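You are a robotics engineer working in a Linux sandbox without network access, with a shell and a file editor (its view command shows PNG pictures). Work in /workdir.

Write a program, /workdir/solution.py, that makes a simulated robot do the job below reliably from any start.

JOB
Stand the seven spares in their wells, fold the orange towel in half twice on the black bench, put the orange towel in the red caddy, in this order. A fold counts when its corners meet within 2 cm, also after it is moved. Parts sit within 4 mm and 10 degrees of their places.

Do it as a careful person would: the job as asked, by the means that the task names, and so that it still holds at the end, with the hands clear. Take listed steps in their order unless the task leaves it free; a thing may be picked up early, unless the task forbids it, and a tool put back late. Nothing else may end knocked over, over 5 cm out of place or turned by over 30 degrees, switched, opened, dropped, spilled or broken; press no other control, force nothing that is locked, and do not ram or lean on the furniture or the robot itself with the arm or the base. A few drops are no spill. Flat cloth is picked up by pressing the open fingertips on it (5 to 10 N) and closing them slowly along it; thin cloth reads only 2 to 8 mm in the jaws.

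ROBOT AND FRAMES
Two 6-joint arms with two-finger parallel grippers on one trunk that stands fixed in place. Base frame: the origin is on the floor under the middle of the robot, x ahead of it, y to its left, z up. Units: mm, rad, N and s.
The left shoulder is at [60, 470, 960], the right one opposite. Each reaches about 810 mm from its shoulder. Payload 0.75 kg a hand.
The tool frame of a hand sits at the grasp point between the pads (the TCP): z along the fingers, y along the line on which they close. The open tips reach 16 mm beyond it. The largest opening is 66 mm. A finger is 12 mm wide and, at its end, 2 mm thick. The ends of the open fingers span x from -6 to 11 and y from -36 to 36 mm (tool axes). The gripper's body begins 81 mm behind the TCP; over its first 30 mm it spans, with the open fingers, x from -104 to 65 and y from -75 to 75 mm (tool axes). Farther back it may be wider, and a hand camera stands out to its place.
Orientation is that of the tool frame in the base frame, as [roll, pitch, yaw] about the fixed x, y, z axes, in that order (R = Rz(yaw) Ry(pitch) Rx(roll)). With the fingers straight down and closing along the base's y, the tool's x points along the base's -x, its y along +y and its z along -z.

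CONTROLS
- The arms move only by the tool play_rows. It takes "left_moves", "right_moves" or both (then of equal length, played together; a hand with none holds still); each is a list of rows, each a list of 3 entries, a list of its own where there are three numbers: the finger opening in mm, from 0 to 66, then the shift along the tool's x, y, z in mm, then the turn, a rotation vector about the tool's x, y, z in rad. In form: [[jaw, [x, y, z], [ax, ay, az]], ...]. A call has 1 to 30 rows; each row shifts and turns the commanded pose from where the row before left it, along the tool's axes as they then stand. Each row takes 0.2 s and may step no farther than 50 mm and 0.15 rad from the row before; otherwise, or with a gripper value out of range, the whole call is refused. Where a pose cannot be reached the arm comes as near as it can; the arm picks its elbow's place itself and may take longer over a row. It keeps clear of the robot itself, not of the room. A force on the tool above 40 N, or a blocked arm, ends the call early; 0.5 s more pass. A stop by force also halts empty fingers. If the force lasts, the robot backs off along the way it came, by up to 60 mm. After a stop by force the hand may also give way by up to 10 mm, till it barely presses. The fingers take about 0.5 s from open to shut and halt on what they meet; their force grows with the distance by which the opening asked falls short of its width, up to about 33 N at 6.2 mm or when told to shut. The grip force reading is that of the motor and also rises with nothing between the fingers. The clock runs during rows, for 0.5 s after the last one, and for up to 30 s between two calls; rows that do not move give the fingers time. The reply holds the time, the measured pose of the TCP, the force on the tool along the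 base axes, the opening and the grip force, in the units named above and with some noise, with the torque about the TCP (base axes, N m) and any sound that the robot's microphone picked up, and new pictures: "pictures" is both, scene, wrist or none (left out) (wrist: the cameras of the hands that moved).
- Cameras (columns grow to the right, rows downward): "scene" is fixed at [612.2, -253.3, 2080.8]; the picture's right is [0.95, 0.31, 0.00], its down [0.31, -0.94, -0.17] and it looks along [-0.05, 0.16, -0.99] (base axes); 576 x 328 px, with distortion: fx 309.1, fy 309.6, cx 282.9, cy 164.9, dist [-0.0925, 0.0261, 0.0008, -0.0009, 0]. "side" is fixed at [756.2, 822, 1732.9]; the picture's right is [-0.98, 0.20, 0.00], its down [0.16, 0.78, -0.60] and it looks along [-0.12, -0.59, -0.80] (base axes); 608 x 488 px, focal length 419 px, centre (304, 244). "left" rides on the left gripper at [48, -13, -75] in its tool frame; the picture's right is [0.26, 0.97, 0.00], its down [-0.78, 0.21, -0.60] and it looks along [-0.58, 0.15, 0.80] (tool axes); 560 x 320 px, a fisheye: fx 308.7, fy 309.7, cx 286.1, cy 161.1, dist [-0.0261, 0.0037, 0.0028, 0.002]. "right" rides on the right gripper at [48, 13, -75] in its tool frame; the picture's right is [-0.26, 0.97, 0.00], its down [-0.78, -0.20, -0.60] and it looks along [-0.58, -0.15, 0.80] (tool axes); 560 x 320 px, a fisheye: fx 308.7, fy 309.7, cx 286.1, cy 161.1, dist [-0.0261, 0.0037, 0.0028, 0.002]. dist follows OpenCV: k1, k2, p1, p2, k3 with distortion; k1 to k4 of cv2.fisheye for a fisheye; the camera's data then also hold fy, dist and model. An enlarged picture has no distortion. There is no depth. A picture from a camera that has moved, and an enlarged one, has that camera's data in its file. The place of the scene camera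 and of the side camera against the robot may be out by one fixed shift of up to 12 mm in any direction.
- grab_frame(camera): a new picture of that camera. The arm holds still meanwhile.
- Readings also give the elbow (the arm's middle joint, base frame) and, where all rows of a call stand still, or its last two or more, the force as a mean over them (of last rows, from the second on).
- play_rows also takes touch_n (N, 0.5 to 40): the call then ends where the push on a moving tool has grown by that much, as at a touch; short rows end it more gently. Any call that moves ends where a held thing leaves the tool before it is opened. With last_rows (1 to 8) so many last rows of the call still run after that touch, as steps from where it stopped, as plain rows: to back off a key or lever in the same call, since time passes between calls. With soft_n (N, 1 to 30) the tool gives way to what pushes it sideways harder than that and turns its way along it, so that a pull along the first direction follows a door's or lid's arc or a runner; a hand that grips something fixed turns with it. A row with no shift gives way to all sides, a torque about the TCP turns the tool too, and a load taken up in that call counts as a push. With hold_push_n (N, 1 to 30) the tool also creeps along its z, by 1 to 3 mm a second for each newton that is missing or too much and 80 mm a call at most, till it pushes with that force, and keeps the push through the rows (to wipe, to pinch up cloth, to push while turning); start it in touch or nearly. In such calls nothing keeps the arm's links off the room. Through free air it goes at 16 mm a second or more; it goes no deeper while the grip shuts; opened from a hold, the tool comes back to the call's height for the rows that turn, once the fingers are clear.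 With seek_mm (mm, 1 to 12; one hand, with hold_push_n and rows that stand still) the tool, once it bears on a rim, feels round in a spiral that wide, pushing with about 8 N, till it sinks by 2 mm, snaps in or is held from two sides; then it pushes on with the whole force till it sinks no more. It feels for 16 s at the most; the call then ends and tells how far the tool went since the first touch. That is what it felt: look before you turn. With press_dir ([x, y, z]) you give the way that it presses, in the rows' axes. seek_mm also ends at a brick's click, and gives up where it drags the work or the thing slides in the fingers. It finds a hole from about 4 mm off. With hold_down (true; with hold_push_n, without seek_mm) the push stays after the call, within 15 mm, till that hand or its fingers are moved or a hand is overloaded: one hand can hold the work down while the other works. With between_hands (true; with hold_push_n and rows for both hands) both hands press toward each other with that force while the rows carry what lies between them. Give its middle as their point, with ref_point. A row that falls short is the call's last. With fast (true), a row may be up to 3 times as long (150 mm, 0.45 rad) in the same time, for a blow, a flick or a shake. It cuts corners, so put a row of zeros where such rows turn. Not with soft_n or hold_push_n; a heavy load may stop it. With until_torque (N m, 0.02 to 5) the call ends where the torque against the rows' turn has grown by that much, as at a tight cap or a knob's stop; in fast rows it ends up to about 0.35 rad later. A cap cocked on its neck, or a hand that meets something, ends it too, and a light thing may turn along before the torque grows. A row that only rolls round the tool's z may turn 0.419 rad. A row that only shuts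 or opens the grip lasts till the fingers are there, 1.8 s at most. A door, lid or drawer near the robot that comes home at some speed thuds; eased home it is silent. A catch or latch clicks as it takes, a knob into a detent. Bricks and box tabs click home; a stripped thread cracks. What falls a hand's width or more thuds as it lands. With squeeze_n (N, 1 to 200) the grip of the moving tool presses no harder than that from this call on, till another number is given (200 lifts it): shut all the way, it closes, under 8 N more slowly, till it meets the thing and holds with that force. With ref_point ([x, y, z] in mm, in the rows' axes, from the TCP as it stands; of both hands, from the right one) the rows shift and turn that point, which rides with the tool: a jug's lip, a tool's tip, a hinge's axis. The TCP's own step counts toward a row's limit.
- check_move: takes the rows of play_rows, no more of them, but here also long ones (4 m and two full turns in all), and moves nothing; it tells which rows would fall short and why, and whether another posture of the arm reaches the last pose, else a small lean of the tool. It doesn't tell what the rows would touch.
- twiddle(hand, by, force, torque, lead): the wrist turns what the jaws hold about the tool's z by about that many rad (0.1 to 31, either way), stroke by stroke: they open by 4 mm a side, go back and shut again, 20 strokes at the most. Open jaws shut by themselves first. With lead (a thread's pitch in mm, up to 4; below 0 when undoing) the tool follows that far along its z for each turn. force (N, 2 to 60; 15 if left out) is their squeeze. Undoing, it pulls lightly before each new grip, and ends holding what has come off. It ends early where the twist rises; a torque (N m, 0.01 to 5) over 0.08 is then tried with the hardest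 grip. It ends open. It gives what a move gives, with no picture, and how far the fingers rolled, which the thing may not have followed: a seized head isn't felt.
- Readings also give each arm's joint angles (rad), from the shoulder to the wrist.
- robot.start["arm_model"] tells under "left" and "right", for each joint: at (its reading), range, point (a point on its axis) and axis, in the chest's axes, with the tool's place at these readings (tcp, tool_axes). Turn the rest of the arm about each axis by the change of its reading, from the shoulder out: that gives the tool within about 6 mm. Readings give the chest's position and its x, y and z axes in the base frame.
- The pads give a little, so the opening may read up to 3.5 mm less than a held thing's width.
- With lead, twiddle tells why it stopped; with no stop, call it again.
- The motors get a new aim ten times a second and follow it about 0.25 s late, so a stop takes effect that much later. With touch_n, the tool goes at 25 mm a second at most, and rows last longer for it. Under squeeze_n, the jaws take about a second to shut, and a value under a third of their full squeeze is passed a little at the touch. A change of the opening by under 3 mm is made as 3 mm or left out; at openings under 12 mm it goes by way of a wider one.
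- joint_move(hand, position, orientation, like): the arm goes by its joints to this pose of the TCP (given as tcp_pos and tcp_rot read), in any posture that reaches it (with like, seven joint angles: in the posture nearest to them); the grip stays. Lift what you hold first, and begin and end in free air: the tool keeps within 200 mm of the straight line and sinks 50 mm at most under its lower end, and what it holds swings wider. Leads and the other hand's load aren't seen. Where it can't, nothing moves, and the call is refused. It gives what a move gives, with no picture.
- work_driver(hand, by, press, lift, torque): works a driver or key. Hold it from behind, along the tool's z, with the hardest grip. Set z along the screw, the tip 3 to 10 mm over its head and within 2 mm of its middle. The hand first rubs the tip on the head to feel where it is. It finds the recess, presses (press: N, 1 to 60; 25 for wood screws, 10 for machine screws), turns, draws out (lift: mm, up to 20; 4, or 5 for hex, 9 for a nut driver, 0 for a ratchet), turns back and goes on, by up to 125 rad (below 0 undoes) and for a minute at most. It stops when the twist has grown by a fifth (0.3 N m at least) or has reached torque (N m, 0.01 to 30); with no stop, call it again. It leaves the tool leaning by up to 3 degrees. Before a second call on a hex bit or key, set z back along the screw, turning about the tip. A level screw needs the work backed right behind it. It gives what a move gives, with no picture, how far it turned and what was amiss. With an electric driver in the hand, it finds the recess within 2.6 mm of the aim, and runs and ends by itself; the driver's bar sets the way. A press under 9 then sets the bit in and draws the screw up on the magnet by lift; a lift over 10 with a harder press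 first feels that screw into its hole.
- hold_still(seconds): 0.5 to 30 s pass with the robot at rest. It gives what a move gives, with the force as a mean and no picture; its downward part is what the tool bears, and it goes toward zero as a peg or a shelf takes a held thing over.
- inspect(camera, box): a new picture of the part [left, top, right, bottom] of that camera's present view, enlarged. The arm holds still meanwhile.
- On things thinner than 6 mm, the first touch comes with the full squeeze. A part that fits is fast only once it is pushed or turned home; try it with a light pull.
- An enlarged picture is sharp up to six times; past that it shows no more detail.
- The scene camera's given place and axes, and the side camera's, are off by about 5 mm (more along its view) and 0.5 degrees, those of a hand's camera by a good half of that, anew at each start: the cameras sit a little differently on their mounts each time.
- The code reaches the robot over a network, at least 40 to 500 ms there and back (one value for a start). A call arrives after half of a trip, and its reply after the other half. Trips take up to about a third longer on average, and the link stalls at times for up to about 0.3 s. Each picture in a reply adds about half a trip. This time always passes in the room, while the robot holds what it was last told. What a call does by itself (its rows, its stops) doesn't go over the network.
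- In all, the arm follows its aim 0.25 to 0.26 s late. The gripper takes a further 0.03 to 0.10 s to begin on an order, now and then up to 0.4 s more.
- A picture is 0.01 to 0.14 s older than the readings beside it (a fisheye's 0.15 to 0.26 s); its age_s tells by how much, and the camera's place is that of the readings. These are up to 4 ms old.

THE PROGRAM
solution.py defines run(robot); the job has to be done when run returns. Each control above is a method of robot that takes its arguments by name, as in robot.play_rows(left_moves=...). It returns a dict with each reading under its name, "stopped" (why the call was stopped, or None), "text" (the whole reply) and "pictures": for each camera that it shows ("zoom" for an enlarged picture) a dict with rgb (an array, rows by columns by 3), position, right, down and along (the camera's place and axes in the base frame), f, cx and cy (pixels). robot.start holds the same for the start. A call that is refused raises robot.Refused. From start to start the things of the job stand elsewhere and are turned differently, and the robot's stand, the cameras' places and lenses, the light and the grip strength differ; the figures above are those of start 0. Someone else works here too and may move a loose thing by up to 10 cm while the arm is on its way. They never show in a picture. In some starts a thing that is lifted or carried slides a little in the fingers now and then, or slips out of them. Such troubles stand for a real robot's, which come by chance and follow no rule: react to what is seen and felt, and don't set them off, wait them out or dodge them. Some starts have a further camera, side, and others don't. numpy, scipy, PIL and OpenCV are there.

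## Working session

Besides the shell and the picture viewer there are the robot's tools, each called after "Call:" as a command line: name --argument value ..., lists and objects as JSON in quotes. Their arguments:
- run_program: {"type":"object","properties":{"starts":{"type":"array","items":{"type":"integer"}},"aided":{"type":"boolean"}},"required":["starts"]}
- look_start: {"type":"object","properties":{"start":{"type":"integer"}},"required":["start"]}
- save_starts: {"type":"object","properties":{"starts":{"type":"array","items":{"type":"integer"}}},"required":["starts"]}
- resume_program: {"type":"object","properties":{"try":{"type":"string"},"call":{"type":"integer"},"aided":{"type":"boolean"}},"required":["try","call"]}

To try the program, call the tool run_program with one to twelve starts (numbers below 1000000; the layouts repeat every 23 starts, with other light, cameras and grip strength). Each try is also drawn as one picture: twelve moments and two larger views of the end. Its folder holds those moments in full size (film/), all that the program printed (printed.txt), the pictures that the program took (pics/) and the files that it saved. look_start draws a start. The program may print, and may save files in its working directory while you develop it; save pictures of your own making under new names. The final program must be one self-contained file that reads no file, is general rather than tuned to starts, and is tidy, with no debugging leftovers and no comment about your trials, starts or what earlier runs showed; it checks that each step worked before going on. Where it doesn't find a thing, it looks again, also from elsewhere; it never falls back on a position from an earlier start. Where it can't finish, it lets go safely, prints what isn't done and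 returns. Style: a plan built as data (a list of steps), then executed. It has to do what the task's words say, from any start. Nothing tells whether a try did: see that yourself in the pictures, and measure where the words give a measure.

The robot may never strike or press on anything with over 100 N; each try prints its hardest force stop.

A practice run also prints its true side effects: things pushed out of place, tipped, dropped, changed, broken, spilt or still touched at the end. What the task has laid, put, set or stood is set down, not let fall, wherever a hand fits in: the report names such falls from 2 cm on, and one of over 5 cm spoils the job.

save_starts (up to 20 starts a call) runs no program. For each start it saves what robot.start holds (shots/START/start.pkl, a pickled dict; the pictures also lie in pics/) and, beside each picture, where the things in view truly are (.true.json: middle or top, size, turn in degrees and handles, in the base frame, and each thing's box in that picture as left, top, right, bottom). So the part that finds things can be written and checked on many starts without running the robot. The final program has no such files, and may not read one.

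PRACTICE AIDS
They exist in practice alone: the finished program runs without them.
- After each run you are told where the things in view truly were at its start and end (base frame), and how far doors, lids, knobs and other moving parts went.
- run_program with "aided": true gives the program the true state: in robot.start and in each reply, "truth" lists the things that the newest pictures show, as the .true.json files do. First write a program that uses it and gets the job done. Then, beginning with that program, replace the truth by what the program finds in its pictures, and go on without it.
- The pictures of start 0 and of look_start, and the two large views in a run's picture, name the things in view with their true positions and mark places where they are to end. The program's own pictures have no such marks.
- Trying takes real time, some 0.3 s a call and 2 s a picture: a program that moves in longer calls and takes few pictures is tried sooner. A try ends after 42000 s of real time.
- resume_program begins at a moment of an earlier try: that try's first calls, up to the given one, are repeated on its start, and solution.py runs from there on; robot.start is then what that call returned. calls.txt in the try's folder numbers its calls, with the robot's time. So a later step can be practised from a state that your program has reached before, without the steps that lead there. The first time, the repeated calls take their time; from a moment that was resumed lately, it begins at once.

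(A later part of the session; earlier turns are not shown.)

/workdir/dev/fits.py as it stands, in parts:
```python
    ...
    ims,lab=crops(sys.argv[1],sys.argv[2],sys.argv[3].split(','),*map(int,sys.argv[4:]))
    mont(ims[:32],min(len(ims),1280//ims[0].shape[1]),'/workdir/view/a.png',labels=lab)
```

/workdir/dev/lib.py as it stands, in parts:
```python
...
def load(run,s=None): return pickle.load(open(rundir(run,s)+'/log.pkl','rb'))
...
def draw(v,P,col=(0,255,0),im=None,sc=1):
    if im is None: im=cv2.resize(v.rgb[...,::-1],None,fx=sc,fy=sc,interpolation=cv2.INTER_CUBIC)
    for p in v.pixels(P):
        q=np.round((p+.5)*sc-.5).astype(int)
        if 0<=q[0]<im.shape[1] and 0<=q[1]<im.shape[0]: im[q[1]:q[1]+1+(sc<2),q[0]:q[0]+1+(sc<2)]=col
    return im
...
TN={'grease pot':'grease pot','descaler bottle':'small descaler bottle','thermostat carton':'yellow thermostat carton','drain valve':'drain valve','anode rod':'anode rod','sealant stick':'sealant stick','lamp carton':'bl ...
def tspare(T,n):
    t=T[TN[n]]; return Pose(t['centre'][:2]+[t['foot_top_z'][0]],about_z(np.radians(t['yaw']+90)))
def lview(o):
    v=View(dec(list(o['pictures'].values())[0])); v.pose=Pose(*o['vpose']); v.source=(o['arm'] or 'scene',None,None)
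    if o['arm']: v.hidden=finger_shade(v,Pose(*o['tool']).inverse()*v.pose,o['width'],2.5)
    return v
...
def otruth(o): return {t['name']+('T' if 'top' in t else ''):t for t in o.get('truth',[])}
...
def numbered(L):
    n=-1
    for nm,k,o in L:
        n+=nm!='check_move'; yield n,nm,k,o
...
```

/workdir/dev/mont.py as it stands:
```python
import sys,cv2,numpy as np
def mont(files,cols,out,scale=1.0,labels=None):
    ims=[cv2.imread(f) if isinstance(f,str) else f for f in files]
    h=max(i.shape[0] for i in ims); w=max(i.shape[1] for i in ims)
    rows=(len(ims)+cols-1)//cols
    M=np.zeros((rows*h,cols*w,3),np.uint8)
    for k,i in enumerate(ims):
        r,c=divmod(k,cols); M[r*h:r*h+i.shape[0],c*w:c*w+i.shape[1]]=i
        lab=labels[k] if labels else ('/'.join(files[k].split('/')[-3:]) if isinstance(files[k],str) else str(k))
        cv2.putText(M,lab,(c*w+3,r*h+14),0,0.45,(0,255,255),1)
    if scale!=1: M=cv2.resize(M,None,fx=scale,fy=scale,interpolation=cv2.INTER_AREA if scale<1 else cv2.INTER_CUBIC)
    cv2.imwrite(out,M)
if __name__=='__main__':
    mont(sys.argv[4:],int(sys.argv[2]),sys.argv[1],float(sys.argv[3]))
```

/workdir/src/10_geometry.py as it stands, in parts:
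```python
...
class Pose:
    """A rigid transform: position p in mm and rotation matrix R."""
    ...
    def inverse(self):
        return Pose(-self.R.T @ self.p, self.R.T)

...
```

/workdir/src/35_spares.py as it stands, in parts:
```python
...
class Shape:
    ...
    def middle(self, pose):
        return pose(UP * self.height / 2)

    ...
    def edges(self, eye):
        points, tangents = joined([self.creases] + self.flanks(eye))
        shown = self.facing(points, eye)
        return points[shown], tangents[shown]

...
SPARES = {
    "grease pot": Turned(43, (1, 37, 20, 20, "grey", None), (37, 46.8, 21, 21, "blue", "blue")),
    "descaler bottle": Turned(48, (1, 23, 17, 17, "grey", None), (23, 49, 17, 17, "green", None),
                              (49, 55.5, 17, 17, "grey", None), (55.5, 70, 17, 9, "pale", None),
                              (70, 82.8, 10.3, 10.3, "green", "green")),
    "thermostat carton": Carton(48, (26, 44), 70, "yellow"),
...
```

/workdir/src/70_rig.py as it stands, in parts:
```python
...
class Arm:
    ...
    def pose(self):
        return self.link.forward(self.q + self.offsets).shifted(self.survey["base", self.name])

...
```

Call:
run_program --starts '[2,5,8,9,46,47,49,50,52,56,57,61]' --aided true

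```text
start 2: the program ran to its end; ended at 742 s after 542 calls; force stops 0; side effects: none; picture: runs/030_start2/film.png
truly, at the start (base frame, mm): grease pot middle [599.0, 458.0, 756.0], turned 80.0 degrees; small descaler bottle middle [332.0, 476.0, 774.0], turned -34.0 degrees; yellow thermostat carton middle [517.0, 263.0, 767.0], turned 150.0 degrees; drain valve middle [503.0, 512.0, 761.0], turned 113.0 degrees; anode rod middle [437.0, 322.0, 781.0], turned -52.0 degrees; sealant stick middle [354.0, 343.0, 768.0], turned 81.0 degrees; blue lamp carton middle [219.0, 276.0, 760.0], turned -91.0 degrees; orange towel middle [402.0, 13.0, 737.0], its own corners [[275.0, -188.0, 735.0], [528.0, -185.0, 738.0], [523.0, 213.0, 735.0], [279.0, 211.0, 735.0]], 98% lying open; black bench top [529.0, -21.0, 732.0], turned -91.0 degrees; red caddy top [384.0, -414.0, 736.0], turned -91.0 degrees; red caddy middle [385.0, -378.0, 747.0], turned -91.0 degrees
truly, at the end (base frame, mm): grease pot middle [527.0, -270.0, 760.0], turned -12.0 degrees; small descaler bottle middle [474.0, -268.0, 778.0], turned -121.0 degrees; yellow thermostat carton middle [425.0, -268.0, 771.0], turned 89.0 degrees; drain valve middle [380.0, -267.0, 764.0], turned 18.0 degrees; anode rod middle [335.0, -265.0, 785.0], turned -113.0 degrees; sealant stick middle [291.0, -264.0, 772.0], turned 20.0 degrees; blue lamp carton middle [248.0, -262.0, 764.0], turned -1.0 degrees; orange towel middle [402.0, 13.0, 737.0], its own corners [[275.0, -188.0, 735.0], [528.0, -185.0, 738.0], [523.0, 213.0, 735.0], [279.0, 211.0, 735.0]], 98% lying open; black bench top [529.0, -21.0, 732.0], turned -91.0 degrees; red caddy top [384.0, -414.0, 736.0], turned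 -91.0 degrees; red caddy middle [385.0, -378.0, 747.0], turned -91.0 degrees

start 5: the program ran to its end; ended at 724 s after 474 calls; force stops 0; side effects: none; picture: runs/030_start5/film.png
truly, at the start (base frame, mm): grease pot middle [325.0, 302.0, 762.0], turned -62.0 degrees; small descaler bottle middle [519.0, 427.0, 780.0], turned -102.0 degrees; yellow thermostat carton middle [279.0, 387.0, 773.0], turned 71.0 degrees; drain valve middle [569.0, 349.0, 766.0], turned -110.0 degrees; anode rod middle [440.0, 438.0, 786.0], turned -76.0 degrees; sealant stick middle [526.0, 491.0, 774.0], turned 84.0 degrees; blue lamp carton middle [648.0, 123.0, 765.0], turned -68.0 degrees; orange towel middle [436.0, 16.0, 742.0], its own corners [[312.0, -186.0, 741.0], [564.0, -180.0, 743.0], [554.0, 217.0, 741.0], [310.0, 213.0, 741.0]], 97% lying open; black bench top [534.0, -29.0, 738.0], turned -94.0 degrees; red caddy top [372.0, -415.0, 742.0], turned -94.0 degrees; red caddy middle [375.0, -379.0, 753.0], turned -94.0 degrees
truly, at the end (base frame, mm): grease pot middle [522.0, -278.0, 766.0], turned -142.0 degrees; small descaler bottle middle [271.0, -2.0, 780.0], turned 153.0 degrees; yellow thermostat carton middle [279.0, 387.0, 773.0], turned 71.0 degrees; drain valve middle [569.0, 349.0, 766.0], turned -110.0 degrees; anode rod middle [440.0, 438.0, 786.0], turned -76.0 degrees; sealant stick middle [526.0, 491.0, 774.0], turned 84.0 degrees; blue lamp carton middle [648.0, 123.0, 765.0], turned -68.0 degrees; orange towel middle [436.0, 16.0, 742.0], its own corners [[312.0, -186.0, 741.0], [564.0, -180.0, 743.0], [554.0, 217.0, 741.0], [310.0, 213.0, 741.0]], 97% lying open; black bench top [534.0, -29.0, 738.0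], turned -94.0 degrees; red caddy top [372.0, -415.0, 742.0], turned -94.0 degrees; red caddy middle [375.0, -379.0, 753.0], turned -94.0 degrees
While trying to stand the descaler bottle in its well: the descaler bottle isn't where it was seen
While trying to stand the descaler bottle in its well: the descaler bottle isn't where it was seen
While trying to stand the descaler bottle in its well: the descaler bottle isn't where it was seen
While trying to stand the descaler bottle in its well: the descaler bottle was not found
While trying to stand the descaler bottle in its well: the descaler bottle isn't where it was seen
While trying to stand the descaler bottle in its well: the descaler bottle isn't where it was seen
While trying to stand the descaler bottle in its well: the descaler bottle isn't where it was seen
While trying to stand the descaler bottle in its well: the descaler bottle was not found
While trying to stand the descaler bottle in its well: the descaler bottle isn't where it was seen
While trying to stand the descaler bottle in its well: the descaler bottle isn't where it was seen
UNFINISHED stand the descaler bottle in its well it went wrong 10 times

start 8: the program ran to its end; ended at 843 s after 556 calls; force stops 0; side effects: none; picture: runs/030_start8/film.png
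truly, at the start (base frame, mm): grease pot middle [456.0, 415.0, 770.0], turned 16.0 degrees; small descaler bottle middle [613.0, 549.0, 788.0], turned -63.0 degrees; yellow thermostat carton middle [549.0, 533.0, 781.0], turned -169.0 degrees; drain valve middle [350.0, 371.0, 774.0], turned -157.0 degrees; anode rod middle [294.0, 417.0, 794.0], turned -49.0 degrees; sealant stick middle [642.0, 442.0, 782.0], turned -66.0 degrees; blue lamp carton middle [357.0, 454.0, 773.0], turned -64.0 degrees; orange towel middle [477.0, 72.0, 751.0], its own corners [[362.0, -135.0, 749.0], [614.0, -118.0, 751.0], [587.0, 279.0, 749.0], [343.0, 263.0, 749.0]], 97% lying open; black bench top [620.0, 61.0, 746.0], turned -84.0 degrees; red caddy top [527.0, -347.0, 750.0], turned -84.0 degrees; red caddy middle [523.0, -311.0, 761.0], turned -84.0 degrees
truly, at the end (base frame, mm): grease pot middle [649.0, -186.0, 774.0], turned -40.0 degrees; small descaler bottle middle [597.0, -192.0, 792.0], turned -149.0 degrees; yellow thermostat carton middle [549.0, -198.0, 785.0], turned 96.0 degrees; drain valve middle [503.0, -202.0, 778.0], turned 68.0 degrees; anode rod middle [459.0, -206.0, 798.0], turned -120.0 degrees; sealant stick middle [416.0, -210.0, 786.0], turned -132.0 degrees; blue lamp carton middle [372.0, -215.0, 777.0], turned -175.0 degrees; orange towel middle [477.0, 72.0, 751.0], its own corners [[362.0, -135.0, 749.0], [614.0, -118.0, 751.0], [587.0, 279.0, 749.0], [343.0, 263.0, 749.0]], 97% lying open; black bench top [620.0, 61.0, 746.0], turned -84.0 degrees; red caddy top [527.0, -347.0, 750.0], turned -84.0 degrees; red caddy middle [523.0, -311.0, 761.0], turned -84.0 degrees
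While trying to stand the grease pot in its well: the arm did not follow
While trying to stand the sealant stick in its well: the arm did not follow
While trying to stand the sealant stick in its well: the caddy isn't where it was seen
While trying to stand the lamp carton in its well: the arm did not follow

start 9: the program ran to its end; ended at 965 s after 553 calls; force stops 0; side effects: none; picture: runs/030_start9/film.png
truly, at the start (base frame, mm): grease pot middle [574.0, 405.0, 764.0], turned 139.0 degrees; small descaler bottle middle [339.0, 331.0, 782.0], turned -164.0 degrees; yellow thermostat carton middle [498.0, 363.0, 775.0], turned 14.0 degrees; drain valve middle [471.0, 285.0, 768.0], turned 32.0 degrees; anode rod middle [372.0, 419.0, 788.0], turned -96.0 degrees; sealant stick middle [398.0, 491.0, 776.0], turned -119.0 degrees; blue lamp carton middle [565.0, 492.0, 767.0], turned 84.0 degrees; orange towel middle [492.0, 20.0, 744.0], its own corners [[380.0, -189.0, 743.0], [631.0, -168.0, 745.0], [598.0, 228.0, 743.0], [355.0, 209.0, 743.0]], 98% lying open; black bench top [613.0, -6.0, 740.0], turned -88.0 degrees; red caddy top [491.0, -406.0, 744.0], turned -88.0 degrees
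truly, at the end (base frame, mm): grease pot middle [625.0, -254.0, 768.0], turned 116.0 degrees; small descaler bottle middle [573.0, -256.0, 786.0], turned 97.0 degrees; yellow thermostat carton middle [524.0, -259.0, 779.0], turned -88.0 degrees; drain valve middle [478.0, -258.0, 772.0], turned -10.0 degrees; anode rod middle [434.0, -261.0, 792.0], turned -125.0 degrees; sealant stick middle [390.0, -262.0, 780.0], turned -176.0 degrees; blue lamp carton middle [346.0, -264.0, 771.0], turned 1.0 degrees; orange towel middle [492.0, 20.0, 744.0], its own corners [[380.0, -189.0, 743.0], [631.0, -168.0, 745.0], [598.0, 228.0, 743.0], [355.0, 209.0, 743.0]], 98% lying open; black bench top [613.0, -6.0, 740.0], turned -88.0 degrees; red caddy top [491.0, -406.0, 744.0], turned -88.0 degrees; red caddy middle [490.0, -370.0, 755.0], turned -88.0 degrees

start 46: the program ran to its end; ended at 822 s after 487 calls; force stops 0; side effects: none; picture: runs/030_start46/film.png
truly, at the start (base frame, mm): grease pot middle [616.0, 390.0, 756.0], turned 169.0 degrees; small descaler bottle middle [665.0, 169.0, 774.0], turned -12.0 degrees; yellow thermostat carton middle [484.0, 342.0, 767.0], turned 51.0 degrees; drain valve middle [375.0, 391.0, 760.0], turned 23.0 degrees; anode rod middle [540.0, 325.0, 781.0], turned -77.0 degrees; sealant stick middle [389.0, 493.0, 768.0], turned 89.0 degrees; blue lamp carton middle [492.0, 274.0, 760.0], turned 52.0 degrees; orange towel middle [505.0, 7.0, 737.0], its own corners [[385.0, -198.0, 735.0], [638.0, -187.0, 737.0], [619.0, 211.0, 735.0], [375.0, 200.0, 735.0]], 97% lying open; black bench top [664.0, -25.0, 732.0], turned -92.0 degrees; red caddy top [513.0, -415.0, 736.0], turned -92.0 degrees
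truly, at the end (base frame, mm): grease pot middle [658.0, -273.0, 760.0], turned 92.0 degrees; small descaler bottle middle [606.0, -272.0, 778.0], turned -94.0 degrees; yellow thermostat carton middle [557.0, -270.0, 771.0], turned -93.0 degrees; drain valve middle [511.0, -268.0, 764.0], turned -91.0 degrees; anode rod middle [466.0, -265.0, 785.0], turned -139.0 degrees; sealant stick middle [423.0, -265.0, 772.0], turned 44.0 degrees; blue lamp carton middle [378.0, -264.0, 764.0], turned -3.0 degrees; orange towel middle [505.0, 7.0, 737.0], its own corners [[385.0, -198.0, 735.0], [638.0, -187.0, 737.0], [619.0, 211.0, 735.0], [374.0, 200.0, 735.0]], 97% lying open; black bench top [664.0, -25.0, 732.0], turned -92.0 degrees; red caddy top [513.0, -415.0, 736.0], turned -92.0 degrees; red caddy middle [515.0, -379.0, 747.0], turned -92.0 degrees

start 47: the program ran to its end; ended at 8 s after 5 calls; force stops 0; side effects: none; picture: runs/030_start47/film.png
truly, at the start (base frame, mm): grease pot middle [609.0, 338.0, 765.0], turned 177.0 degrees; small descaler bottle middle [305.0, 315.0, 783.0], turned -118.0 degrees; yellow thermostat carton middle [424.0, 338.0, 776.0], turned -13.0 degrees; drain valve middle [415.0, 518.0, 769.0], turned 112.0 degrees; anode rod middle [431.0, 416.0, 790.0], turned -47.0 degrees; sealant stick middle [582.0, 497.0, 777.0], turned -133.0 degrees; blue lamp carton middle [466.0, 516.0, 769.0], turned 95.0 degrees; orange towel middle [422.0, 80.0, 746.0], its own corners [[326.0, -136.0, 744.0], [576.0, -97.0, 746.0], [514.0, 296.0, 744.0], [272.0, 259.0, 744.0]], 97% lying open; black bench top [631.0, 43.0, 741.0], turned -85.0 degrees; red caddy top [531.0, -363.0, 745.0], turned -85.0 degrees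; red caddy middle [528.0, -327.0, 756.0], turned -85.0 degrees
truly, at the end (base frame, mm): grease pot middle [609.0, 338.0, 765.0], turned 177.0 degrees; small descaler bottle middle [305.0, 315.0, 783.0], turned -118.0 degrees; yellow thermostat carton middle [424.0, 338.0, 776.0], turned -13.0 degrees; drain valve middle [415.0, 518.0, 769.0], turned 112.0 degrees; anode rod middle [431.0, 416.0, 790.0], turned -47.0 degrees; sealant stick middle [582.0, 497.0, 777.0], turned -133.0 degrees; blue lamp carton middle [466.0, 516.0, 769.0], turned 95.0 degrees; orange towel middle [422.0, 80.0, 746.0], its own corners [[326.0, -136.0, 744.0], [576.0, -97.0, 746.0], [514.0, 296.0, 744.0], [272.0, 259.0, 744.0]], 97% lying open; black bench top [631.0, 43.0, 741.0], turned -85.0 degrees; red caddy top [531.0, -363.0, 745.0], turned -85.0 degrees
^^^^^^^^^^^
  File "solution.py", line 1436, in find_bench
    find_towel(work)
    ~~~~~~~~~~^^^^^^
  File "solution.py", line 1445, in find_towel
    rough = spot_towel(rig.look(), work.top)
  File "solution.py", line 837, in spot_towel
    rough = Outline.around(plan.place(np.argwhere(body)[:, ::-1]) - 5 * UP, bench.across + 0.3 * bench.along)
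  File "solution.py", line 762, in around
    frame = Pose(at_height(middle, points[0, 2]), about_z(heading(across * np.sign(across @ away))))
                                   ~~~~~~^^^^^^
IndexError: index 0 is out of bounds for axis 0 with size 0

start 49: the program ran to its end; ended at 916 s after 528 calls; force stops 0; side effects: none; picture: runs/030_start49/film.png
truly, at the start (base frame, mm): grease pot middle [379.0, 482.0, 757.0], turned -90.0 degrees; small descaler bottle middle [553.0, 282.0, 775.0], turned -37.0 degrees; yellow thermostat carton middle [680.0, 249.0, 768.0], turned -58.0 degrees; drain valve middle [676.0, 334.0, 761.0], turned 17.0 degrees; anode rod middle [475.0, 347.0, 781.0], turned -121.0 degrees; sealant stick middle [421.0, 428.0, 769.0], turned -96.0 degrees; blue lamp carton middle [394.0, 297.0, 760.0], turned 23.0 degrees; orange towel middle [459.0, 49.0, 737.0], its own corners [[358.0, -165.0, 736.0], [608.0, -132.0, 738.0], [555.0, 262.0, 736.0], [313.0, 231.0, 736.0]], 97% lying open; black bench top [593.0, -2.0, 733.0], turned -92.0 degrees; red caddy top [445.0, -394.0, 737.0], turned -92.0 degrees; red caddy middle [446.0, -358.0, 748.0], turned -92.0 degrees
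truly, at the end (base frame, mm): grease pot middle [589.0, -250.0, 761.0], turned 179.0 degrees; small descaler bottle middle [536.0, -249.0, 779.0], turned -84.0 degrees; yellow thermostat carton middle [488.0, -248.0, 772.0], turned -91.0 degrees; drain valve middle [442.0, -246.0, 765.0], turned -60.0 degrees; anode rod middle [397.0, -244.0, 785.0], turned 179.0 degrees; sealant stick middle [354.0, -243.0, 773.0], turned 155.0 degrees; blue lamp carton middle [308.0, -242.0, 764.0], turned -1.0 degrees; orange towel middle [459.0, 49.0, 737.0], its own corners [[358.0, -165.0, 736.0], [608.0, -132.0, 738.0], [555.0, 262.0, 736.0], [313.0, 231.0, 736.0]], 98% lying open; black bench top [593.0, -2.0, 733.0], turned -92.0 degrees; red caddy top [445.0, -394.0, 737.0], turned -92.0 degrees; red caddy middle [446.0, -358.0, 748.0], turned -92.0 degrees

start 50: the program ran to its end; ended at 869 s after 634 calls; force stops 0; side effects: none; picture: runs/030_start50/film.png
truly, at the start (base frame, mm): grease pot middle [420.0, 323.0, 755.0], turned 46.0 degrees; small descaler bottle middle [289.0, 490.0, 773.0], turned 40.0 degrees; yellow thermostat carton middle [391.0, 439.0, 766.0], turned 123.0 degrees; drain valve middle [294.0, 571.0, 759.0], turned 87.0 degrees; anode rod middle [275.0, 391.0, 780.0], turned -94.0 degrees; sealant stick middle [702.0, 420.0, 767.0], turned -34.0 degrees; blue lamp carton middle [571.0, 434.0, 759.0], turned 19.0 degrees; orange towel middle [449.0, 48.0, 736.0], its own corners [[339.0, -162.0, 734.0], [591.0, -139.0, 736.0], [554.0, 257.0, 734.0], [311.0, 236.0, 734.0]], 97% lying open; black bench top [588.0, 26.0, 731.0], turned -89.0 degrees; red caddy top [460.0, -372.0, 735.0], turned -89.0 degrees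; red caddy middle [459.0, -336.0, 746.0], turned -89.0 degrees
truly, at the end (base frame, mm): grease pot middle [596.0, -212.0, 759.0], turned -51.0 degrees; small descaler bottle middle [544.0, -206.0, 777.0], turned 17.0 degrees; yellow thermostat carton middle [497.0, -200.0, 770.0], turned 83.0 degrees; drain valve middle [450.0, -195.0, 763.0], turned 49.0 degrees; anode rod middle [371.0, -431.0, 746.0], turned 85.0 degrees; sealant stick middle [702.0, 420.0, 767.0], turned -34.0 degrees; blue lamp carton middle [571.0, 434.0, 759.0], turned 19.0 degrees; orange towel middle [444.0, 59.0, 738.0], its own corners [[341.0, -139.0, 734.0], [594.0, -113.0, 738.0], [454.0, 162.0, 734.0], [411.0, 145.0, 734.0]], 77% lying open; black bench top [588.0, 26.0, 731.0], turned -89.0 degrees; red caddy top [442.0, -341.0, 735.0], turned -97.0 degrees; red caddy middle [446.0, -305.0, 746.0], turned -97.0 degrees
While trying to stand the drain valve in its well: the left hand lost its hold
While trying to stand the anode rod in its well: no hand can get at the anode rod
While trying to stand the anode rod in its well: the fingers missed the anode rod
While trying to stand the anode rod in its well: the fingers missed the anode rod
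While trying to stand the anode rod in its well: the fingers missed the anode rod
While trying to stand the anode rod in its well: the fingers missed the anode rod
While trying to stand the anode rod in its well: the fingers missed the anode rod
While trying to stand the anode rod in its well: the fingers missed the anode rod
While trying to stand the anode rod in its well: the fingers missed the anode rod
While trying to stand the anode rod in its well: the fingers missed the anode rod
While trying to stand the anode rod in its well: the fingers missed the anode rod
UNFINISHED stand the anode rod in its well it went wrong 10 times

start 52: the program ran to its end; ended at 736 s after 520 calls; force stops 0; side effects: none; picture: runs/030_start52/film.png
truly, at the start (base frame, mm): grease pot middle [499.0, 285.0, 771.0], turned 77.0 degrees; small descaler bottle middle [423.0, 320.0, 789.0], turned -180.0 degrees; yellow thermostat carton middle [712.0, 208.0, 782.0], turned -84.0 degrees; drain valve middle [441.0, 455.0, 775.0], turned -147.0 degrees; anode rod middle [312.0, 341.0, 795.0], turned -107.0 degrees; sealant stick middle [575.0, 544.0, 783.0], turned 19.0 degrees; blue lamp carton middle [388.0, 443.0, 774.0], turned 57.0 degrees; orange towel middle [418.0, 7.0, 752.0], its own corners [[288.0, -191.0, 750.0], [541.0, -193.0, 752.0], [543.0, 205.0, 750.0], [299.0, 208.0, 750.0]], 97% lying open; black bench top [586.0, -19.0, 747.0], turned -94.0 degrees; red caddy top [425.0, -405.0, 751.0], turned -94.0 degrees; red caddy middle [428.0, -369.0, 762.0], turned -94.0 degrees
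truly, at the end (base frame, mm): grease pot middle [573.0, -268.0, 775.0], turned -14.0 degrees; small descaler bottle middle [520.0, -262.0, 793.0], turned 116.0 degrees; yellow thermostat carton middle [474.0, -261.0, 786.0], turned 86.0 degrees; drain valve middle [427.0, -257.0, 779.0], turned 117.0 degrees; anode rod middle [382.0, -253.0, 799.0], turned -170.0 degrees; sealant stick middle [339.0, -251.0, 787.0], turned -91.0 degrees; blue lamp carton middle [296.0, -248.0, 778.0], turned -4.0 degrees; orange towel middle [418.0, 7.0, 751.0], its own corners [[288.0, -191.0, 750.0], [541.0, -193.0, 752.0], [543.0, 205.0, 750.0], [297.0, 208.0, 750.0]], 98% lying open; black bench top [586.0, -19.0, 747.0], turned -94.0 degrees; red caddy top [426.0, -405.0, 751.0], turned -94.0 degrees; red caddy middle [428.0, -369.0, 762.0], turned -94.0 degrees
While trying to stand the grease pot in its well: the grease pot lies otherwise than it seemed

start 56: the program ran to its end; ended at 705 s after 508 calls; force stops 0; side effects: none; picture: runs/030_start56/film.png
truly, at the start (base frame, mm): grease pot middle [331.0, 346.0, 773.0], turned 78.0 degrees; small descaler bottle middle [394.0, 554.0, 791.0], turned -109.0 degrees; yellow thermostat carton middle [540.0, 447.0, 784.0], turned -114.0 degrees; drain valve middle [315.0, 418.0, 777.0], turned -159.0 degrees; anode rod middle [503.0, 359.0, 797.0], turned -93.0 degrees; sealant stick middle [426.0, 327.0, 785.0], turned 92.0 degrees; blue lamp carton middle [445.0, 471.0, 776.0], turned 170.0 degrees; orange towel middle [454.0, 78.0, 753.0], its own corners [[359.0, -140.0, 752.0], [609.0, -99.0, 754.0], [543.0, 294.0, 752.0], [302.0, 255.0, 752.0]], 97% lying open; black bench top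 [628.0, 54.0, 749.0], turned -84.0 degrees; red caddy top [535.0, -354.0, 753.0], turned -84.0 degrees; red caddy middle [531.0, -318.0, 764.0], turned -84.0 degrees
truly, at the end (base frame, mm): grease pot middle [658.0, -193.0, 777.0], turned 53.0 degrees; small descaler bottle middle [604.0, -198.0, 795.0], turned 139.0 degrees; yellow thermostat carton middle [558.0, -204.0, 788.0], turned 96.0 degrees; drain valve middle [512.0, -209.0, 781.0], turned 102.0 degrees; anode rod middle [467.0, -214.0, 801.0], turned -132.0 degrees; sealant stick middle [424.0, -218.0, 789.0], turned 35.0 degrees; blue lamp carton middle [379.0, -224.0, 780.0], turned 96.0 degrees; orange towel middle [454.0, 78.0, 753.0], its own corners [[359.0, -140.0, 752.0], [609.0, -99.0, 754.0], [543.0, 294.0, 752.0], [302.0, 255.0, 752.0]], 97% lying open; black bench top [628.0, 54.0, 749.0], turned -84.0 degrees; red caddy top [535.0, -354.0, 753.0], turned -84.0 degrees; red caddy middle [531.0, -318.0, 764.0], turned -84.0 degrees
While trying to stand the grease pot in its well: the arm did not follow

start 57: the program ran to its end; ended at 712 s after 485 calls; force stops 0; side effects: none; picture: runs/030_start57/film.png
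truly, at the start (base frame, mm): grease pot middle [566.0, 523.0, 763.0], turned 147.0 degrees; small descaler bottle middle [474.0, 415.0, 781.0], turned -117.0 degrees; yellow thermostat carton middle [655.0, 282.0, 774.0], turned -20.0 degrees; drain valve middle [536.0, 438.0, 767.0], turned -95.0 degrees; anode rod middle [433.0, 334.0, 787.0], turned -82.0 degrees; sealant stick middle [549.0, 342.0, 775.0], turned 52.0 degrees; blue lamp carton middle [484.0, 287.0, 766.0], turned 25.0 degrees; orange towel middle [526.0, 26.0, 743.0], its own corners [[421.0, -187.0, 742.0], [672.0, -158.0, 744.0], [625.0, 237.0, 742.0], [383.0, 210.0, 742.0]], 97% lying open; black bench top [651.0, 5.0, 739.0], turned -88.0 degrees; red caddy top [527.0, -395.0, 743.0], turned -88.0 degrees
truly, at the end (base frame, mm): grease pot middle [663.0, -243.0, 767.0], turned 43.0 degrees; small descaler bottle middle [609.0, -245.0, 785.0], turned 170.0 degrees; yellow thermostat carton middle [562.0, -246.0, 778.0], turned -88.0 degrees; drain valve middle [515.0, -247.0, 771.0], turned -179.0 degrees; anode rod middle [470.0, -248.0, 791.0], turned -156.0 degrees; sealant stick middle [427.0, -250.0, 779.0], turned -21.0 degrees; blue lamp carton middle [383.0, -251.0, 770.0], turned 1.0 degrees; orange towel middle [526.0, 26.0, 743.0], its own corners [[421.0, -187.0, 742.0], [672.0, -158.0, 744.0], [625.0, 237.0, 742.0], [383.0, 210.0, 742.0]], 97% lying open; black bench top [651.0, 5.0, 739.0], turned -88.0 degrees; red caddy top [527.0, -394.0, 743.0], turned -88.0 degrees; red caddy middle [526.0, -358.0, 754.0], turned -88.0 degrees

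start 61: the program ran to its end; ended at 744 s after 490 calls; force stops 0; side effects: none; picture: runs/030_start61/film.png
truly, at the start (base frame, mm): grease pot middle [548.0, 589.0, 770.0], turned -31.0 degrees; small descaler bottle middle [595.0, 360.0, 788.0], turned -78.0 degrees; yellow thermostat carton middle [412.0, 525.0, 781.0], turned 11.0 degrees; drain valve middle [259.0, 412.0, 774.0], turned 122.0 degrees; anode rod middle [277.0, 485.0, 794.0], turned -101.0 degrees; sealant stick middle [393.0, 339.0, 782.0], turned 38.0 degrees; blue lamp carton middle [329.0, 410.0, 773.0], turned 105.0 degrees; orange towel middle [441.0, 66.0, 750.0], its own corners [[328.0, -143.0, 749.0], [580.0, -123.0, 751.0], [548.0, 273.0, 749.0], [304.0, 255.0, 749.0]], 95% lying open; black bench top [549.0, 47.0, 746.0], turned -86.0 degrees; red caddy top [439.0, -356.0, 750.0], turned -86.0 degrees; red caddy middle [437.0, -320.0, 761.0], turned -86.0 degrees
truly, at the end (base frame, mm): grease pot middle [569.0, -200.0, 774.0], turned -146.0 degrees; small descaler bottle middle [515.0, -203.0, 792.0], turned -147.0 degrees; yellow thermostat carton middle [468.0, -207.0, 785.0], turned -87.0 degrees; drain valve middle [421.0, -211.0, 778.0], turned -86.0 degrees; anode rod middle [376.0, -213.0, 798.0], turned -173.0 degrees; sealant stick middle [334.0, -215.0, 786.0], turned -48.0 degrees; blue lamp carton middle [288.0, -219.0, 777.0], turned 4.0 degrees; orange towel middle [441.0, 66.0, 750.0], its own corners [[328.0, -143.0, 749.0], [580.0, -123.0, 751.0], [548.0, 273.0, 749.0], [304.0, 255.0, 749.0]], 95% lying open; black bench top [549.0, 47.0, 746.0], turned -86.0 degrees; red caddy top [439.0, -356.0, 750.0], turned -86.0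 degrees; red caddy middle [437.0, -320.0, 761.0], turned -86.0 degrees
```

```bash
cd /workdir; sed 's/  */ /g' runs/030_start50/notes.txt | grep -v "inch\|towel\|steer" | awk '/STEP stand the drain/,0' | cut -c1-190 | head -90
```

```text
[249] STEP stand the drain valve in its well
[256] HOP drain valve left 1.34 [289.9 569.8 732.2][ 0.4 0.9 90. ] [408.7 -1.7 736.4][ 0. 0. -60.] [ 0. 0. 42.][180. 10. 180.]
[258] sight drain valve (0.65 1.00 [ 2.8 1. -0.9 0.4 -0.7 0. ])
[261] sight drain valve (0.59 1.00 [-0. 1. -0.9 0.2 -0.2 0. ])
[262] at [ 0. -0.4 0.3 -0.4 0.1 0.1]
[263] shut 31.00 21.80 [-0.4 0.2 0.4 -0.1 0.1 0.5]
[265] hold 0 0.68 0.60 [-0.3 -0.4 -0.6 0.1 -0.9 -0.1]
[266] STOPPED stopped in row 23 (left hand): the held thing left the tool; the commanded pose is now the (0.00)
[266] MISHAP stand the drain valve in its well the left hand lost its hold
[276] stock drain valve None
[290] found drain valve (0.42 [463.8 264.1 747.3][174.1 90. -0.7])
[290] HOP drain valve left 5.49 [463.8 264.1 747.3][-174.1 -90. 179.3] [384.7 14.3 736.4][ 0. 0. -165.] [ 6.1 0. 47.1][180. -50. 180.]
[292] sight drain valve (0.78 1.00 [ 1.1 -0.4 -1.5 0. -0.1 -0.4])
[296] at [ 0.1 -1.1 -0.5 0. 0. -0.1]
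[297] shut 26.80 21.70 [ 0.4 -1.5 0.3 -0.1 -0.3 0.2]
[299] hold 0 0.62 0.63 [-2.2 0.5 0.9 -0.2 0.3 -0.9]
[303] hold 0 0.46 0.62 [-0.1 0.2 0.6 -0.1 0.6 -0.5]
[305] down [ 2. -1.5 7.7 -0.7 -0.5 -0.5] [ 0.4 -0.1 1.8]
[310] sight drain valve (0.20 0.72 [19.6 57.5 7.1 84.3 30.8 0.4])
[318] HOP drain valve left 2.66 [400.9 31.9 751.3][-89.3 84.1 -69.4] [415.9 283.3 747.4][27.7 90. 0. ] [-8. 0. 42.][-0. 90. 0.]
[320] sight drain valve (0.63 1.00 [ 0.7 -0.5 -0.7 0.1 -0.2 -0.6])
[323] sight drain valve (0.49 0.79 [-0.3 0.4 -0.8 0.1 -0.3 0.4])
[325] at [-0.3 0.5 -1.2 0.2 0. 0.2]
[326] shut 29.50 22.80 [-1.5 -1.7 -0.8 0.2 0.1 -0.2]
[328] hold 7 0.07 0.71 [-2.1 2.6 17.1 -0. -8.3 1.3]
[330] hold 6 0.08 0.62 [ 1. 0.1 11.9 0. -0.2 0.1]
[332] down [ 3.3 0.7 7.1 -0.4 -0.6 -0.1] [ 1.5 -1.2 2.4]
[337] sight drain valve (0.42 1.00 [-9.7 4.1 -7.7 0.6 1. -5.6])
[343] HOP drain valve left 5.08 [408.4 288. 747. ][-178.5 89.1 149.5] [376.7 -49.7 736.4][ 0. 0. -15.] [-6.9 0. 46. ][180. 60. 180.]
[345] sight drain valve (0.70 1.00 [ 1. -0.3 -0.7 0. 0.1 -1. ])
[348] sight drain valve (0.55 1.00 [ 0.1 0.2 -1. -0.1 -0.2 -0.2])
[349] at [ 0.6 -0.5 2.2 -0. -0.2 -0. ]
[350] shut 30.80 22.70 [ 0.2 -1.6 1.5 -0. -0.2 -0.1]
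[352] hold 0 0.40 0.67 [-0.3 -0.6 0.3 0.1 -0.9 -0.2]
[355] hold 0 0.47 0.67 [ 0.2 0.1 0.8 -0. -0.5 0.2]
[357] down [ 1.3 -2.6 -2.9 -0.4 -0.4 0.3] [-0.7 3.3 2.2]
[362] sight drain valve (0.61 1.00 [ 0.7 1.3 -0. -0. -0.1 0. ])
[370] HOP drain valve right 2.19 [378.5 -49.4 733.5][-0.3 0.2 60.3] [ 451.2 -225.5 736.4][ 0. 0. 31.4] [ 0. 0. 42.][180. 0. 180.]
[372] sight drain valve (0.39 1.00 [ 0.8 0.1 -0.1 0.1 -0. 0. ])
[375] sight drain valve (0.55 1.00 [-0.6 -0.4 1.1 0.4 -0.1 0. ])
[377] at [-0.4 -0.9 -2.5 -0.1 0.3 -0.2]
[378] shut 27.80 22.20 [-0.9 -0.6 -2.4 -0.2 0.3 -0.4]
[380] hold 7 0.15 0.53 [-5.1 -0.5 11.6 0.2 -7.7 0.1]
[384] hold 6 0.31 0.64 [-0.6 -0.5 12.7 0.3 0.6 0.1]
[384] well 0.42 0.24 0.26 [ 0.1 -0. -0.2]
[386] hold 2 0.48 0.70 [10. 0.5 1.4 -0.4 9.4 0. ]
[386] well 0.44 0.22 0.35 [-0. 0.1 -0.2]
[395] in 0 [-0.5 -0.4 1.1 -3.9 7. 0.1] [-3.6 -2.3 2.7]
[400] seat drain valve True 0.58 1.00 0.46 [-0. -0. -0.5 0.4 -0.2 -0. ]
[400] took 258.71 15.89
[400] CHECKPOINT 400 stand the drain valve in its well
[400] STEP stand the anode rod in its well
[406] HOP anode rod left 1.57 [272.9 390.5 731.7][ -0.3 -0.6 -75. ] [376.7 -49.7 736.4][ 0. 0. -60.] [ 0. 0. 54.][180. 10. 180.]
[408] sight anode rod (0.73 1.00 [ 1.3 -0.2 0.2 0.5 -0.2 0. ])
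[411] sight anode rod (0.72 0.78 [-0.3 0. -0.2 0.2 0.1 0. ])
[412] at [ 1.6 -0.6 -0.2 -0.1 -0.3 0.3]
[413] shut 20.80 22.40 [ 0.5 -1.5 -1.2 0.1 -0.2 -0.2]
[415] hold 0 0.43 0.62 [-0.4 -0.5 -0.6 -0. -0.7 0. ]
[417] hold 0 0.34 0.62 [-0.1 -0. -0.1 -0. -0.3 0. ]
[419] down [-0. 0.3 -1.3 0. -0.1 0. ] [-2.7 4.8 2.9]
[424] sight anode rod (0.58 1.00 [-1.3 0.5 -1.1 -1. -1.5 -0. ])
[430] HOP anode rod right 0.97 [376.3 -48.2 734. ][-2.3 0.2 60. ] [ 406.2 -226.6 736.4][ 0. 0. 31.4] [ 0. 0. 54.][180. 0. 180.]
[432] sight anode rod (0.66 1.00 [ 1.6 0.5 -0.4 -0.8 0.2 -0. ])
[435] sight anode rod (0.63 1.00 [-0.1 -0.7 -0.8 -0. 0.1 -0. ])
[436] at [-1.4 0.3 -1.3 0. 0.1 0.3]
[437] shut 20.80 23.20 [-1.6 -0.4 -1.8 -0.3 0.2 0.1]
[439] hold 0 0.24 0.37 [ 1.1 -0.8 -0.3 0.1 0.7 0. ]
[443] hold 8 0.31 0.44 [ 5.4 0.9 11.8 -0.5 6.2 0.2]
[443] well 0.51 0.10 0.38 [ 0.4 0.2 -0.1]
[445] hold 0 0.20 0.45 [ 3. 1.9 -0.3 -0.6 1.6 0.2]
[445] well 0.47 0.09 0.39 [ 0.2 0.5 -0.1]
[453] in 0 [ 0.8 1.5 5.9 -0.2 0.8 -0. ] [-0.4 -0.1 3.8]
[458] seat anode rod False 0.06 1.00 0.42 [-0. -0.2 -0.1 0.6 -0.1 -0. ]
[464] stock anode rod 0.21
[464] MISHAP stand the anode rod in its well no hand can get at the anode rod
[484] found anode rod (0.36 [ 292. -252.8 767.9][ 0.1 89.5 1.6])
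[484] HOP anode rod right 8.05 [ 292. -252.8 767.9][88. 75. 89.6] [448.7 -1.7 736.4][ 0. 0. 15.] [-6.9 0. 58. ][180. 60. 180.]
[486] sight anode rod (0.54 1.00 [ 2.4 1.1 0.2 -0. 0.1 -0. ])
[489] sight anode rod (0.45 0.93 [ 2.2 -1.6 -1.1 0. -0.2 0.2])
[490] at [-1.7 -0.3 -0.4 -0.2 0.2 0.5]
[491] shut 0.00 23.80 [ 1.5 -2.9 -1.8 0.1 0.1 -0.4]
[491] MISHAP stand the anode rod in its well the fingers missed the anode rod
[496] caddy moved 0.59 2.87
[502] HOP anode rod right 8.06 [ 291.2 -244.3 767.9][88. 75. 88.2] [376.7 -49.7 736.4][0. 0. 0.] [-6.9 0. 58. ][180. 60. 180.]
[504] sight anode rod (0.55 1.00 [ 2.3 0.9 0.1 -0. 0.1 0. ])
[507] sight anode rod (0.49 1.00 [ 2.5 -1.6 -1.1 -0. -0.2 0.2])
[508] at [ 0.2 0.3 0.1 -0.1 0.1 0.2]
[509] shut 0.00 25.60 [ 2.5 -2.2 -0.2 0.1 -0. -0.5]
[509] MISHAP stand the anode rod in its well the fingers missed the anode rod
[514] caddy moved 0.59 1.78
```

View /workdir/runs/030_start50/film.png

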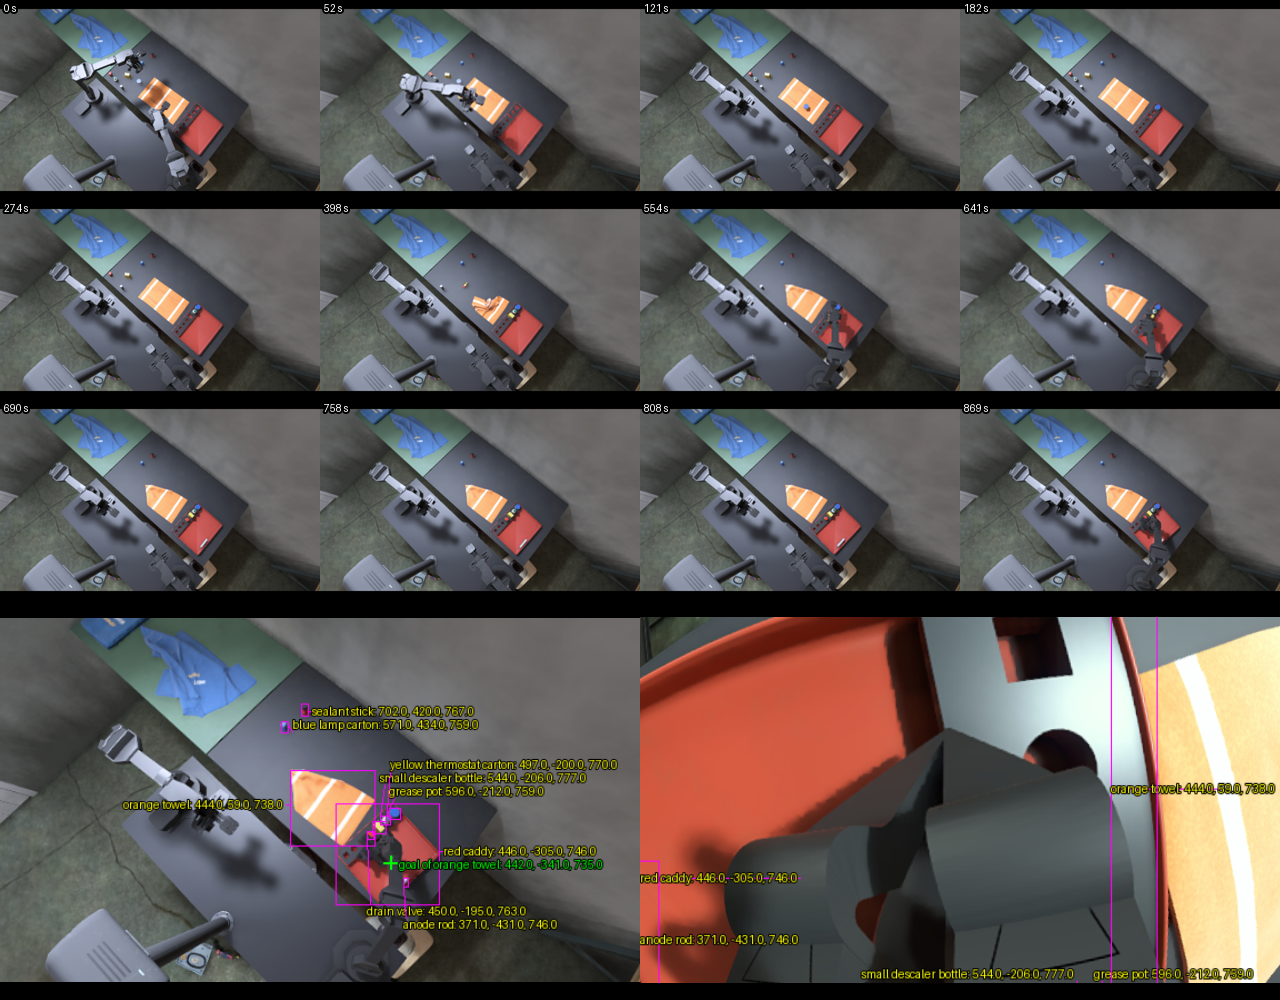

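```bash
cd /workdir/dev; cat fits.py; sed 's/  */ /g' ../runs/030_start50/notes.txt | awk '/^\[439\]/,/^\[459\]/' | cut -c1-150 | head -24; python3 - <<'EOF'
from lib import *
L=load(30,50); ims=[];lab=[]
for n,nm,k,o in numbered(L):
    if n in (303,310,323,328,330,380,439,443,445,458,486,489) and o.get('pictures'):
        v=lview(o); name=o.get('name'); t=otruth(o).get(TN.get(name,''))
        print(n,name,t and (t['centre'],t['tilt'],t['foot_top_z']), o.get('fit') and SPARES[name].middle(Pose(*o['fit'])), o['tool'][0])
        im=v.rgb[...,::-1].copy()
        if o.get('fit'): P=Pose(*o['fit']); im=draw(v,P(SPARES[name].edges(P.inverse()(v.pose.p))[0]))
        ims.append(im); lab.append(str(n))
mont(ims,3,'/workdir/view/a.png',labels=lab)
EOF
```

```text
"""fits.py RUN START what[,what] [a b]: crops of fitted spares"""
from lib import *
def crops(run,s,whats,a=0,b=9999,size=150,names=None):
    L=load(run,s); n=-1; ims=[];lab=[]
    for nm,k,o in L:
        n+=nm!='check_move'
        if o.get('what') in whats and a<=n<=b and (not names or o['name'] in names):
            v=lview(o); sh=SPARES[o['name']]; sh=sh.in_well() if o['what']=='seat' else sh
            if o['fit']:
                P=Pose(*o['fit']); pts=P(sh.edges(P.inverse()(v.pose.p))[0]); im=draw(v,pts); px=v.pixels(pts)
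                if 'caddy' in o: C=Pose(*o['caddy']); im=draw(v,C(caddy_edges(C.inverse()(v.pose.p))[0]),(255,255,0),im)
                w=int(min(np.ptp(px,axis=0).max()+50,400)); im=cv2.getRectSubPix(im,(w,w),tuple(map(float,(px.max(0)+px.min(0))/2)))
            else: im=v.rgb[:,120:440,::-1]
            ims.append(cv2.resize(im,(size,size),interpolation=cv2.INTER_AREA)); lab.append('%s:%d %s'%(s,n,o['what']))
    return ims,lab
if __name__=='__main__':
    ims,lab=crops(sys.argv[1],sys.argv[2],sys.argv[3].split(','),*map(int,sys.argv[4:]))
    mont(ims[:32],min(len(ims),1280//ims[0].shape[1]),'/workdir/view/a.png',labels=lab)
[439] hold 0 0.24 0.37 [ 1.1 -0.8 -0.3 0.1 0.7 0. ]
[443] hold 8 0.31 0.44 [ 5.4 0.9 11.8 -0.5 6.2 0.2]
[443] well 0.51 0.10 0.38 [ 0.4 0.2 -0.1]
[444] steer 29.00 [-0. -1.4 27.9 -0.4 0.4 -0.1] [ 3.4 1.4 -1.8]
[445] hold 0 0.20 0.45 [ 3. 1.9 -0.3 -0.6 1.6 0.2]
[445] well 0.47 0.09 0.39 [ 0.2 0.5 -0.1]
[445] inch [-3.8 -1.2 27.6] [ 3.4 1.4 -1.8]
[446] inch [-1.5 -1. 25.7] [ 1.4 0.4 -0.3]
[447] inch [-0.8 -0.3 22.2] [ 0.2 -0.2 0.8]
[448] inch [ 1. -0.2 19.8] [ 0.4 -0.1 -0.2]
[449] inch [ 0.4 -0.7 18.4] [0. 0.3 0.4]
[450] inch [-0.4 -1.4 16.7] [0.6 0. 0.9]
[451] inch [ 0.7 -0.2 14.3] [0.4 0.2 0.7]
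[453] in 0 [ 0.8 1.5 5.9 -0.2 0.8 -0. ] [-0.4 -0.1 3.8]
[458] seat anode rod False 0.06 1.00 0.42 [-0. -0.2 -0.1 0.6 -0.1 -0. ]
[462] towel [ 339.6 -149. 602. -114. 523.1 253.3 305.6 222.9] 373.89 [264.6 219.6] 9400.00
[464] stock anode rod 0.21
[464] MISHAP stand the anode rod in its well no hand can get at the anode rod
[469] towel [ 339.6 -149.1 601.9 -113.9 523.1 252.9 305.6 223.5] 374.02 [264.7 219.5] 9388.00
[484] found anode rod (0.36 [ 292. -252.8 767.9][ 0.1 89.5 1.6])
[484] HOP anode rod right 8.05 [ 292. -252.8 767.9][88. 75. 89.6] [448.7 -1.7 736.4][ 0. 0. 15.] [-6.9 0. 58. ][180. 60. 180.]
[486] sight anode rod (0.54 1.00 [ 2.4 1.1 0.2 -0. 0.1 -0. ])
[489] sight anode rod (0.45 0.93 [ 2.2 -1.6 -1.1 0. -0.2 0.2])
[490] at [-1.7 -0.3 -0.4 -0.2 0.2 0.5]
303 drain valve ([386.0, 15.0, 794.0], 1, [766.0, 823.0]) [388.12  14.97 793.06] [382.85  13.37 814.65]
310 drain valve ([427.0, 42.0, 749.0], 88, [728.0, 771.0]) [415.84  43.88 751.5 ] [365.62   5.27 869.09]
323 drain valve ([427.0, 42.0, 749.0], 88, [728.0, 771.0]) [427.66  41.27 750.08] [443.18  48.03 794.69]
328 drain valve ([418.0, 39.0, 767.0], 48, [734.0, 801.0]) [430.17  43.35 767.82] [439.62  46.81 788.09]
330 drain valve ([433.0, 276.0, 763.0], 49, [729.0, 797.0]) [440.39 270.47 764.48] [451.93 264.41 783.39]
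380 drain valve ([376.0, -50.0, 773.0], 2, [744.0, 801.0]) [380.69 -47.06 787.57] [379.01 -49.01 810.96]
439 anode rod ([372.0, -48.0, 816.0], 3, [767.0, 865.0]) [375.95 -47.03 813.43] [374.91 -46.96 817.67]
443 anode rod ([401.0, -226.0, 834.0], 1, [785.0, 883.0]) [ 405.88 -225.27  818.43] [ 405.39 -225.34  834.82]
445 anode rod ([400.0, -229.0, 827.0], 7, [777.0, 877.0]) [ 404.28 -226.82  811.62] [ 404.52 -227.83  827.97]
458 anode rod ([398.0, -472.0, 746.0], 90, [731.0, 762.0]) [ 406.13 -227.26  784.08] [ 389.72 -234.99  868.3 ]
486 anode rod ([398.0, -472.0, 746.0], 90, [731.0, 762.0]) [ 342.09 -250.53  768.39] [ 358.5  -247.8   865.75]
489 anode rod ([398.0, -472.0, 746.0], 90, [731.0, 762.0]) [ 344.26 -251.97  767.44] [ 352.09 -250.07  807.43]
```

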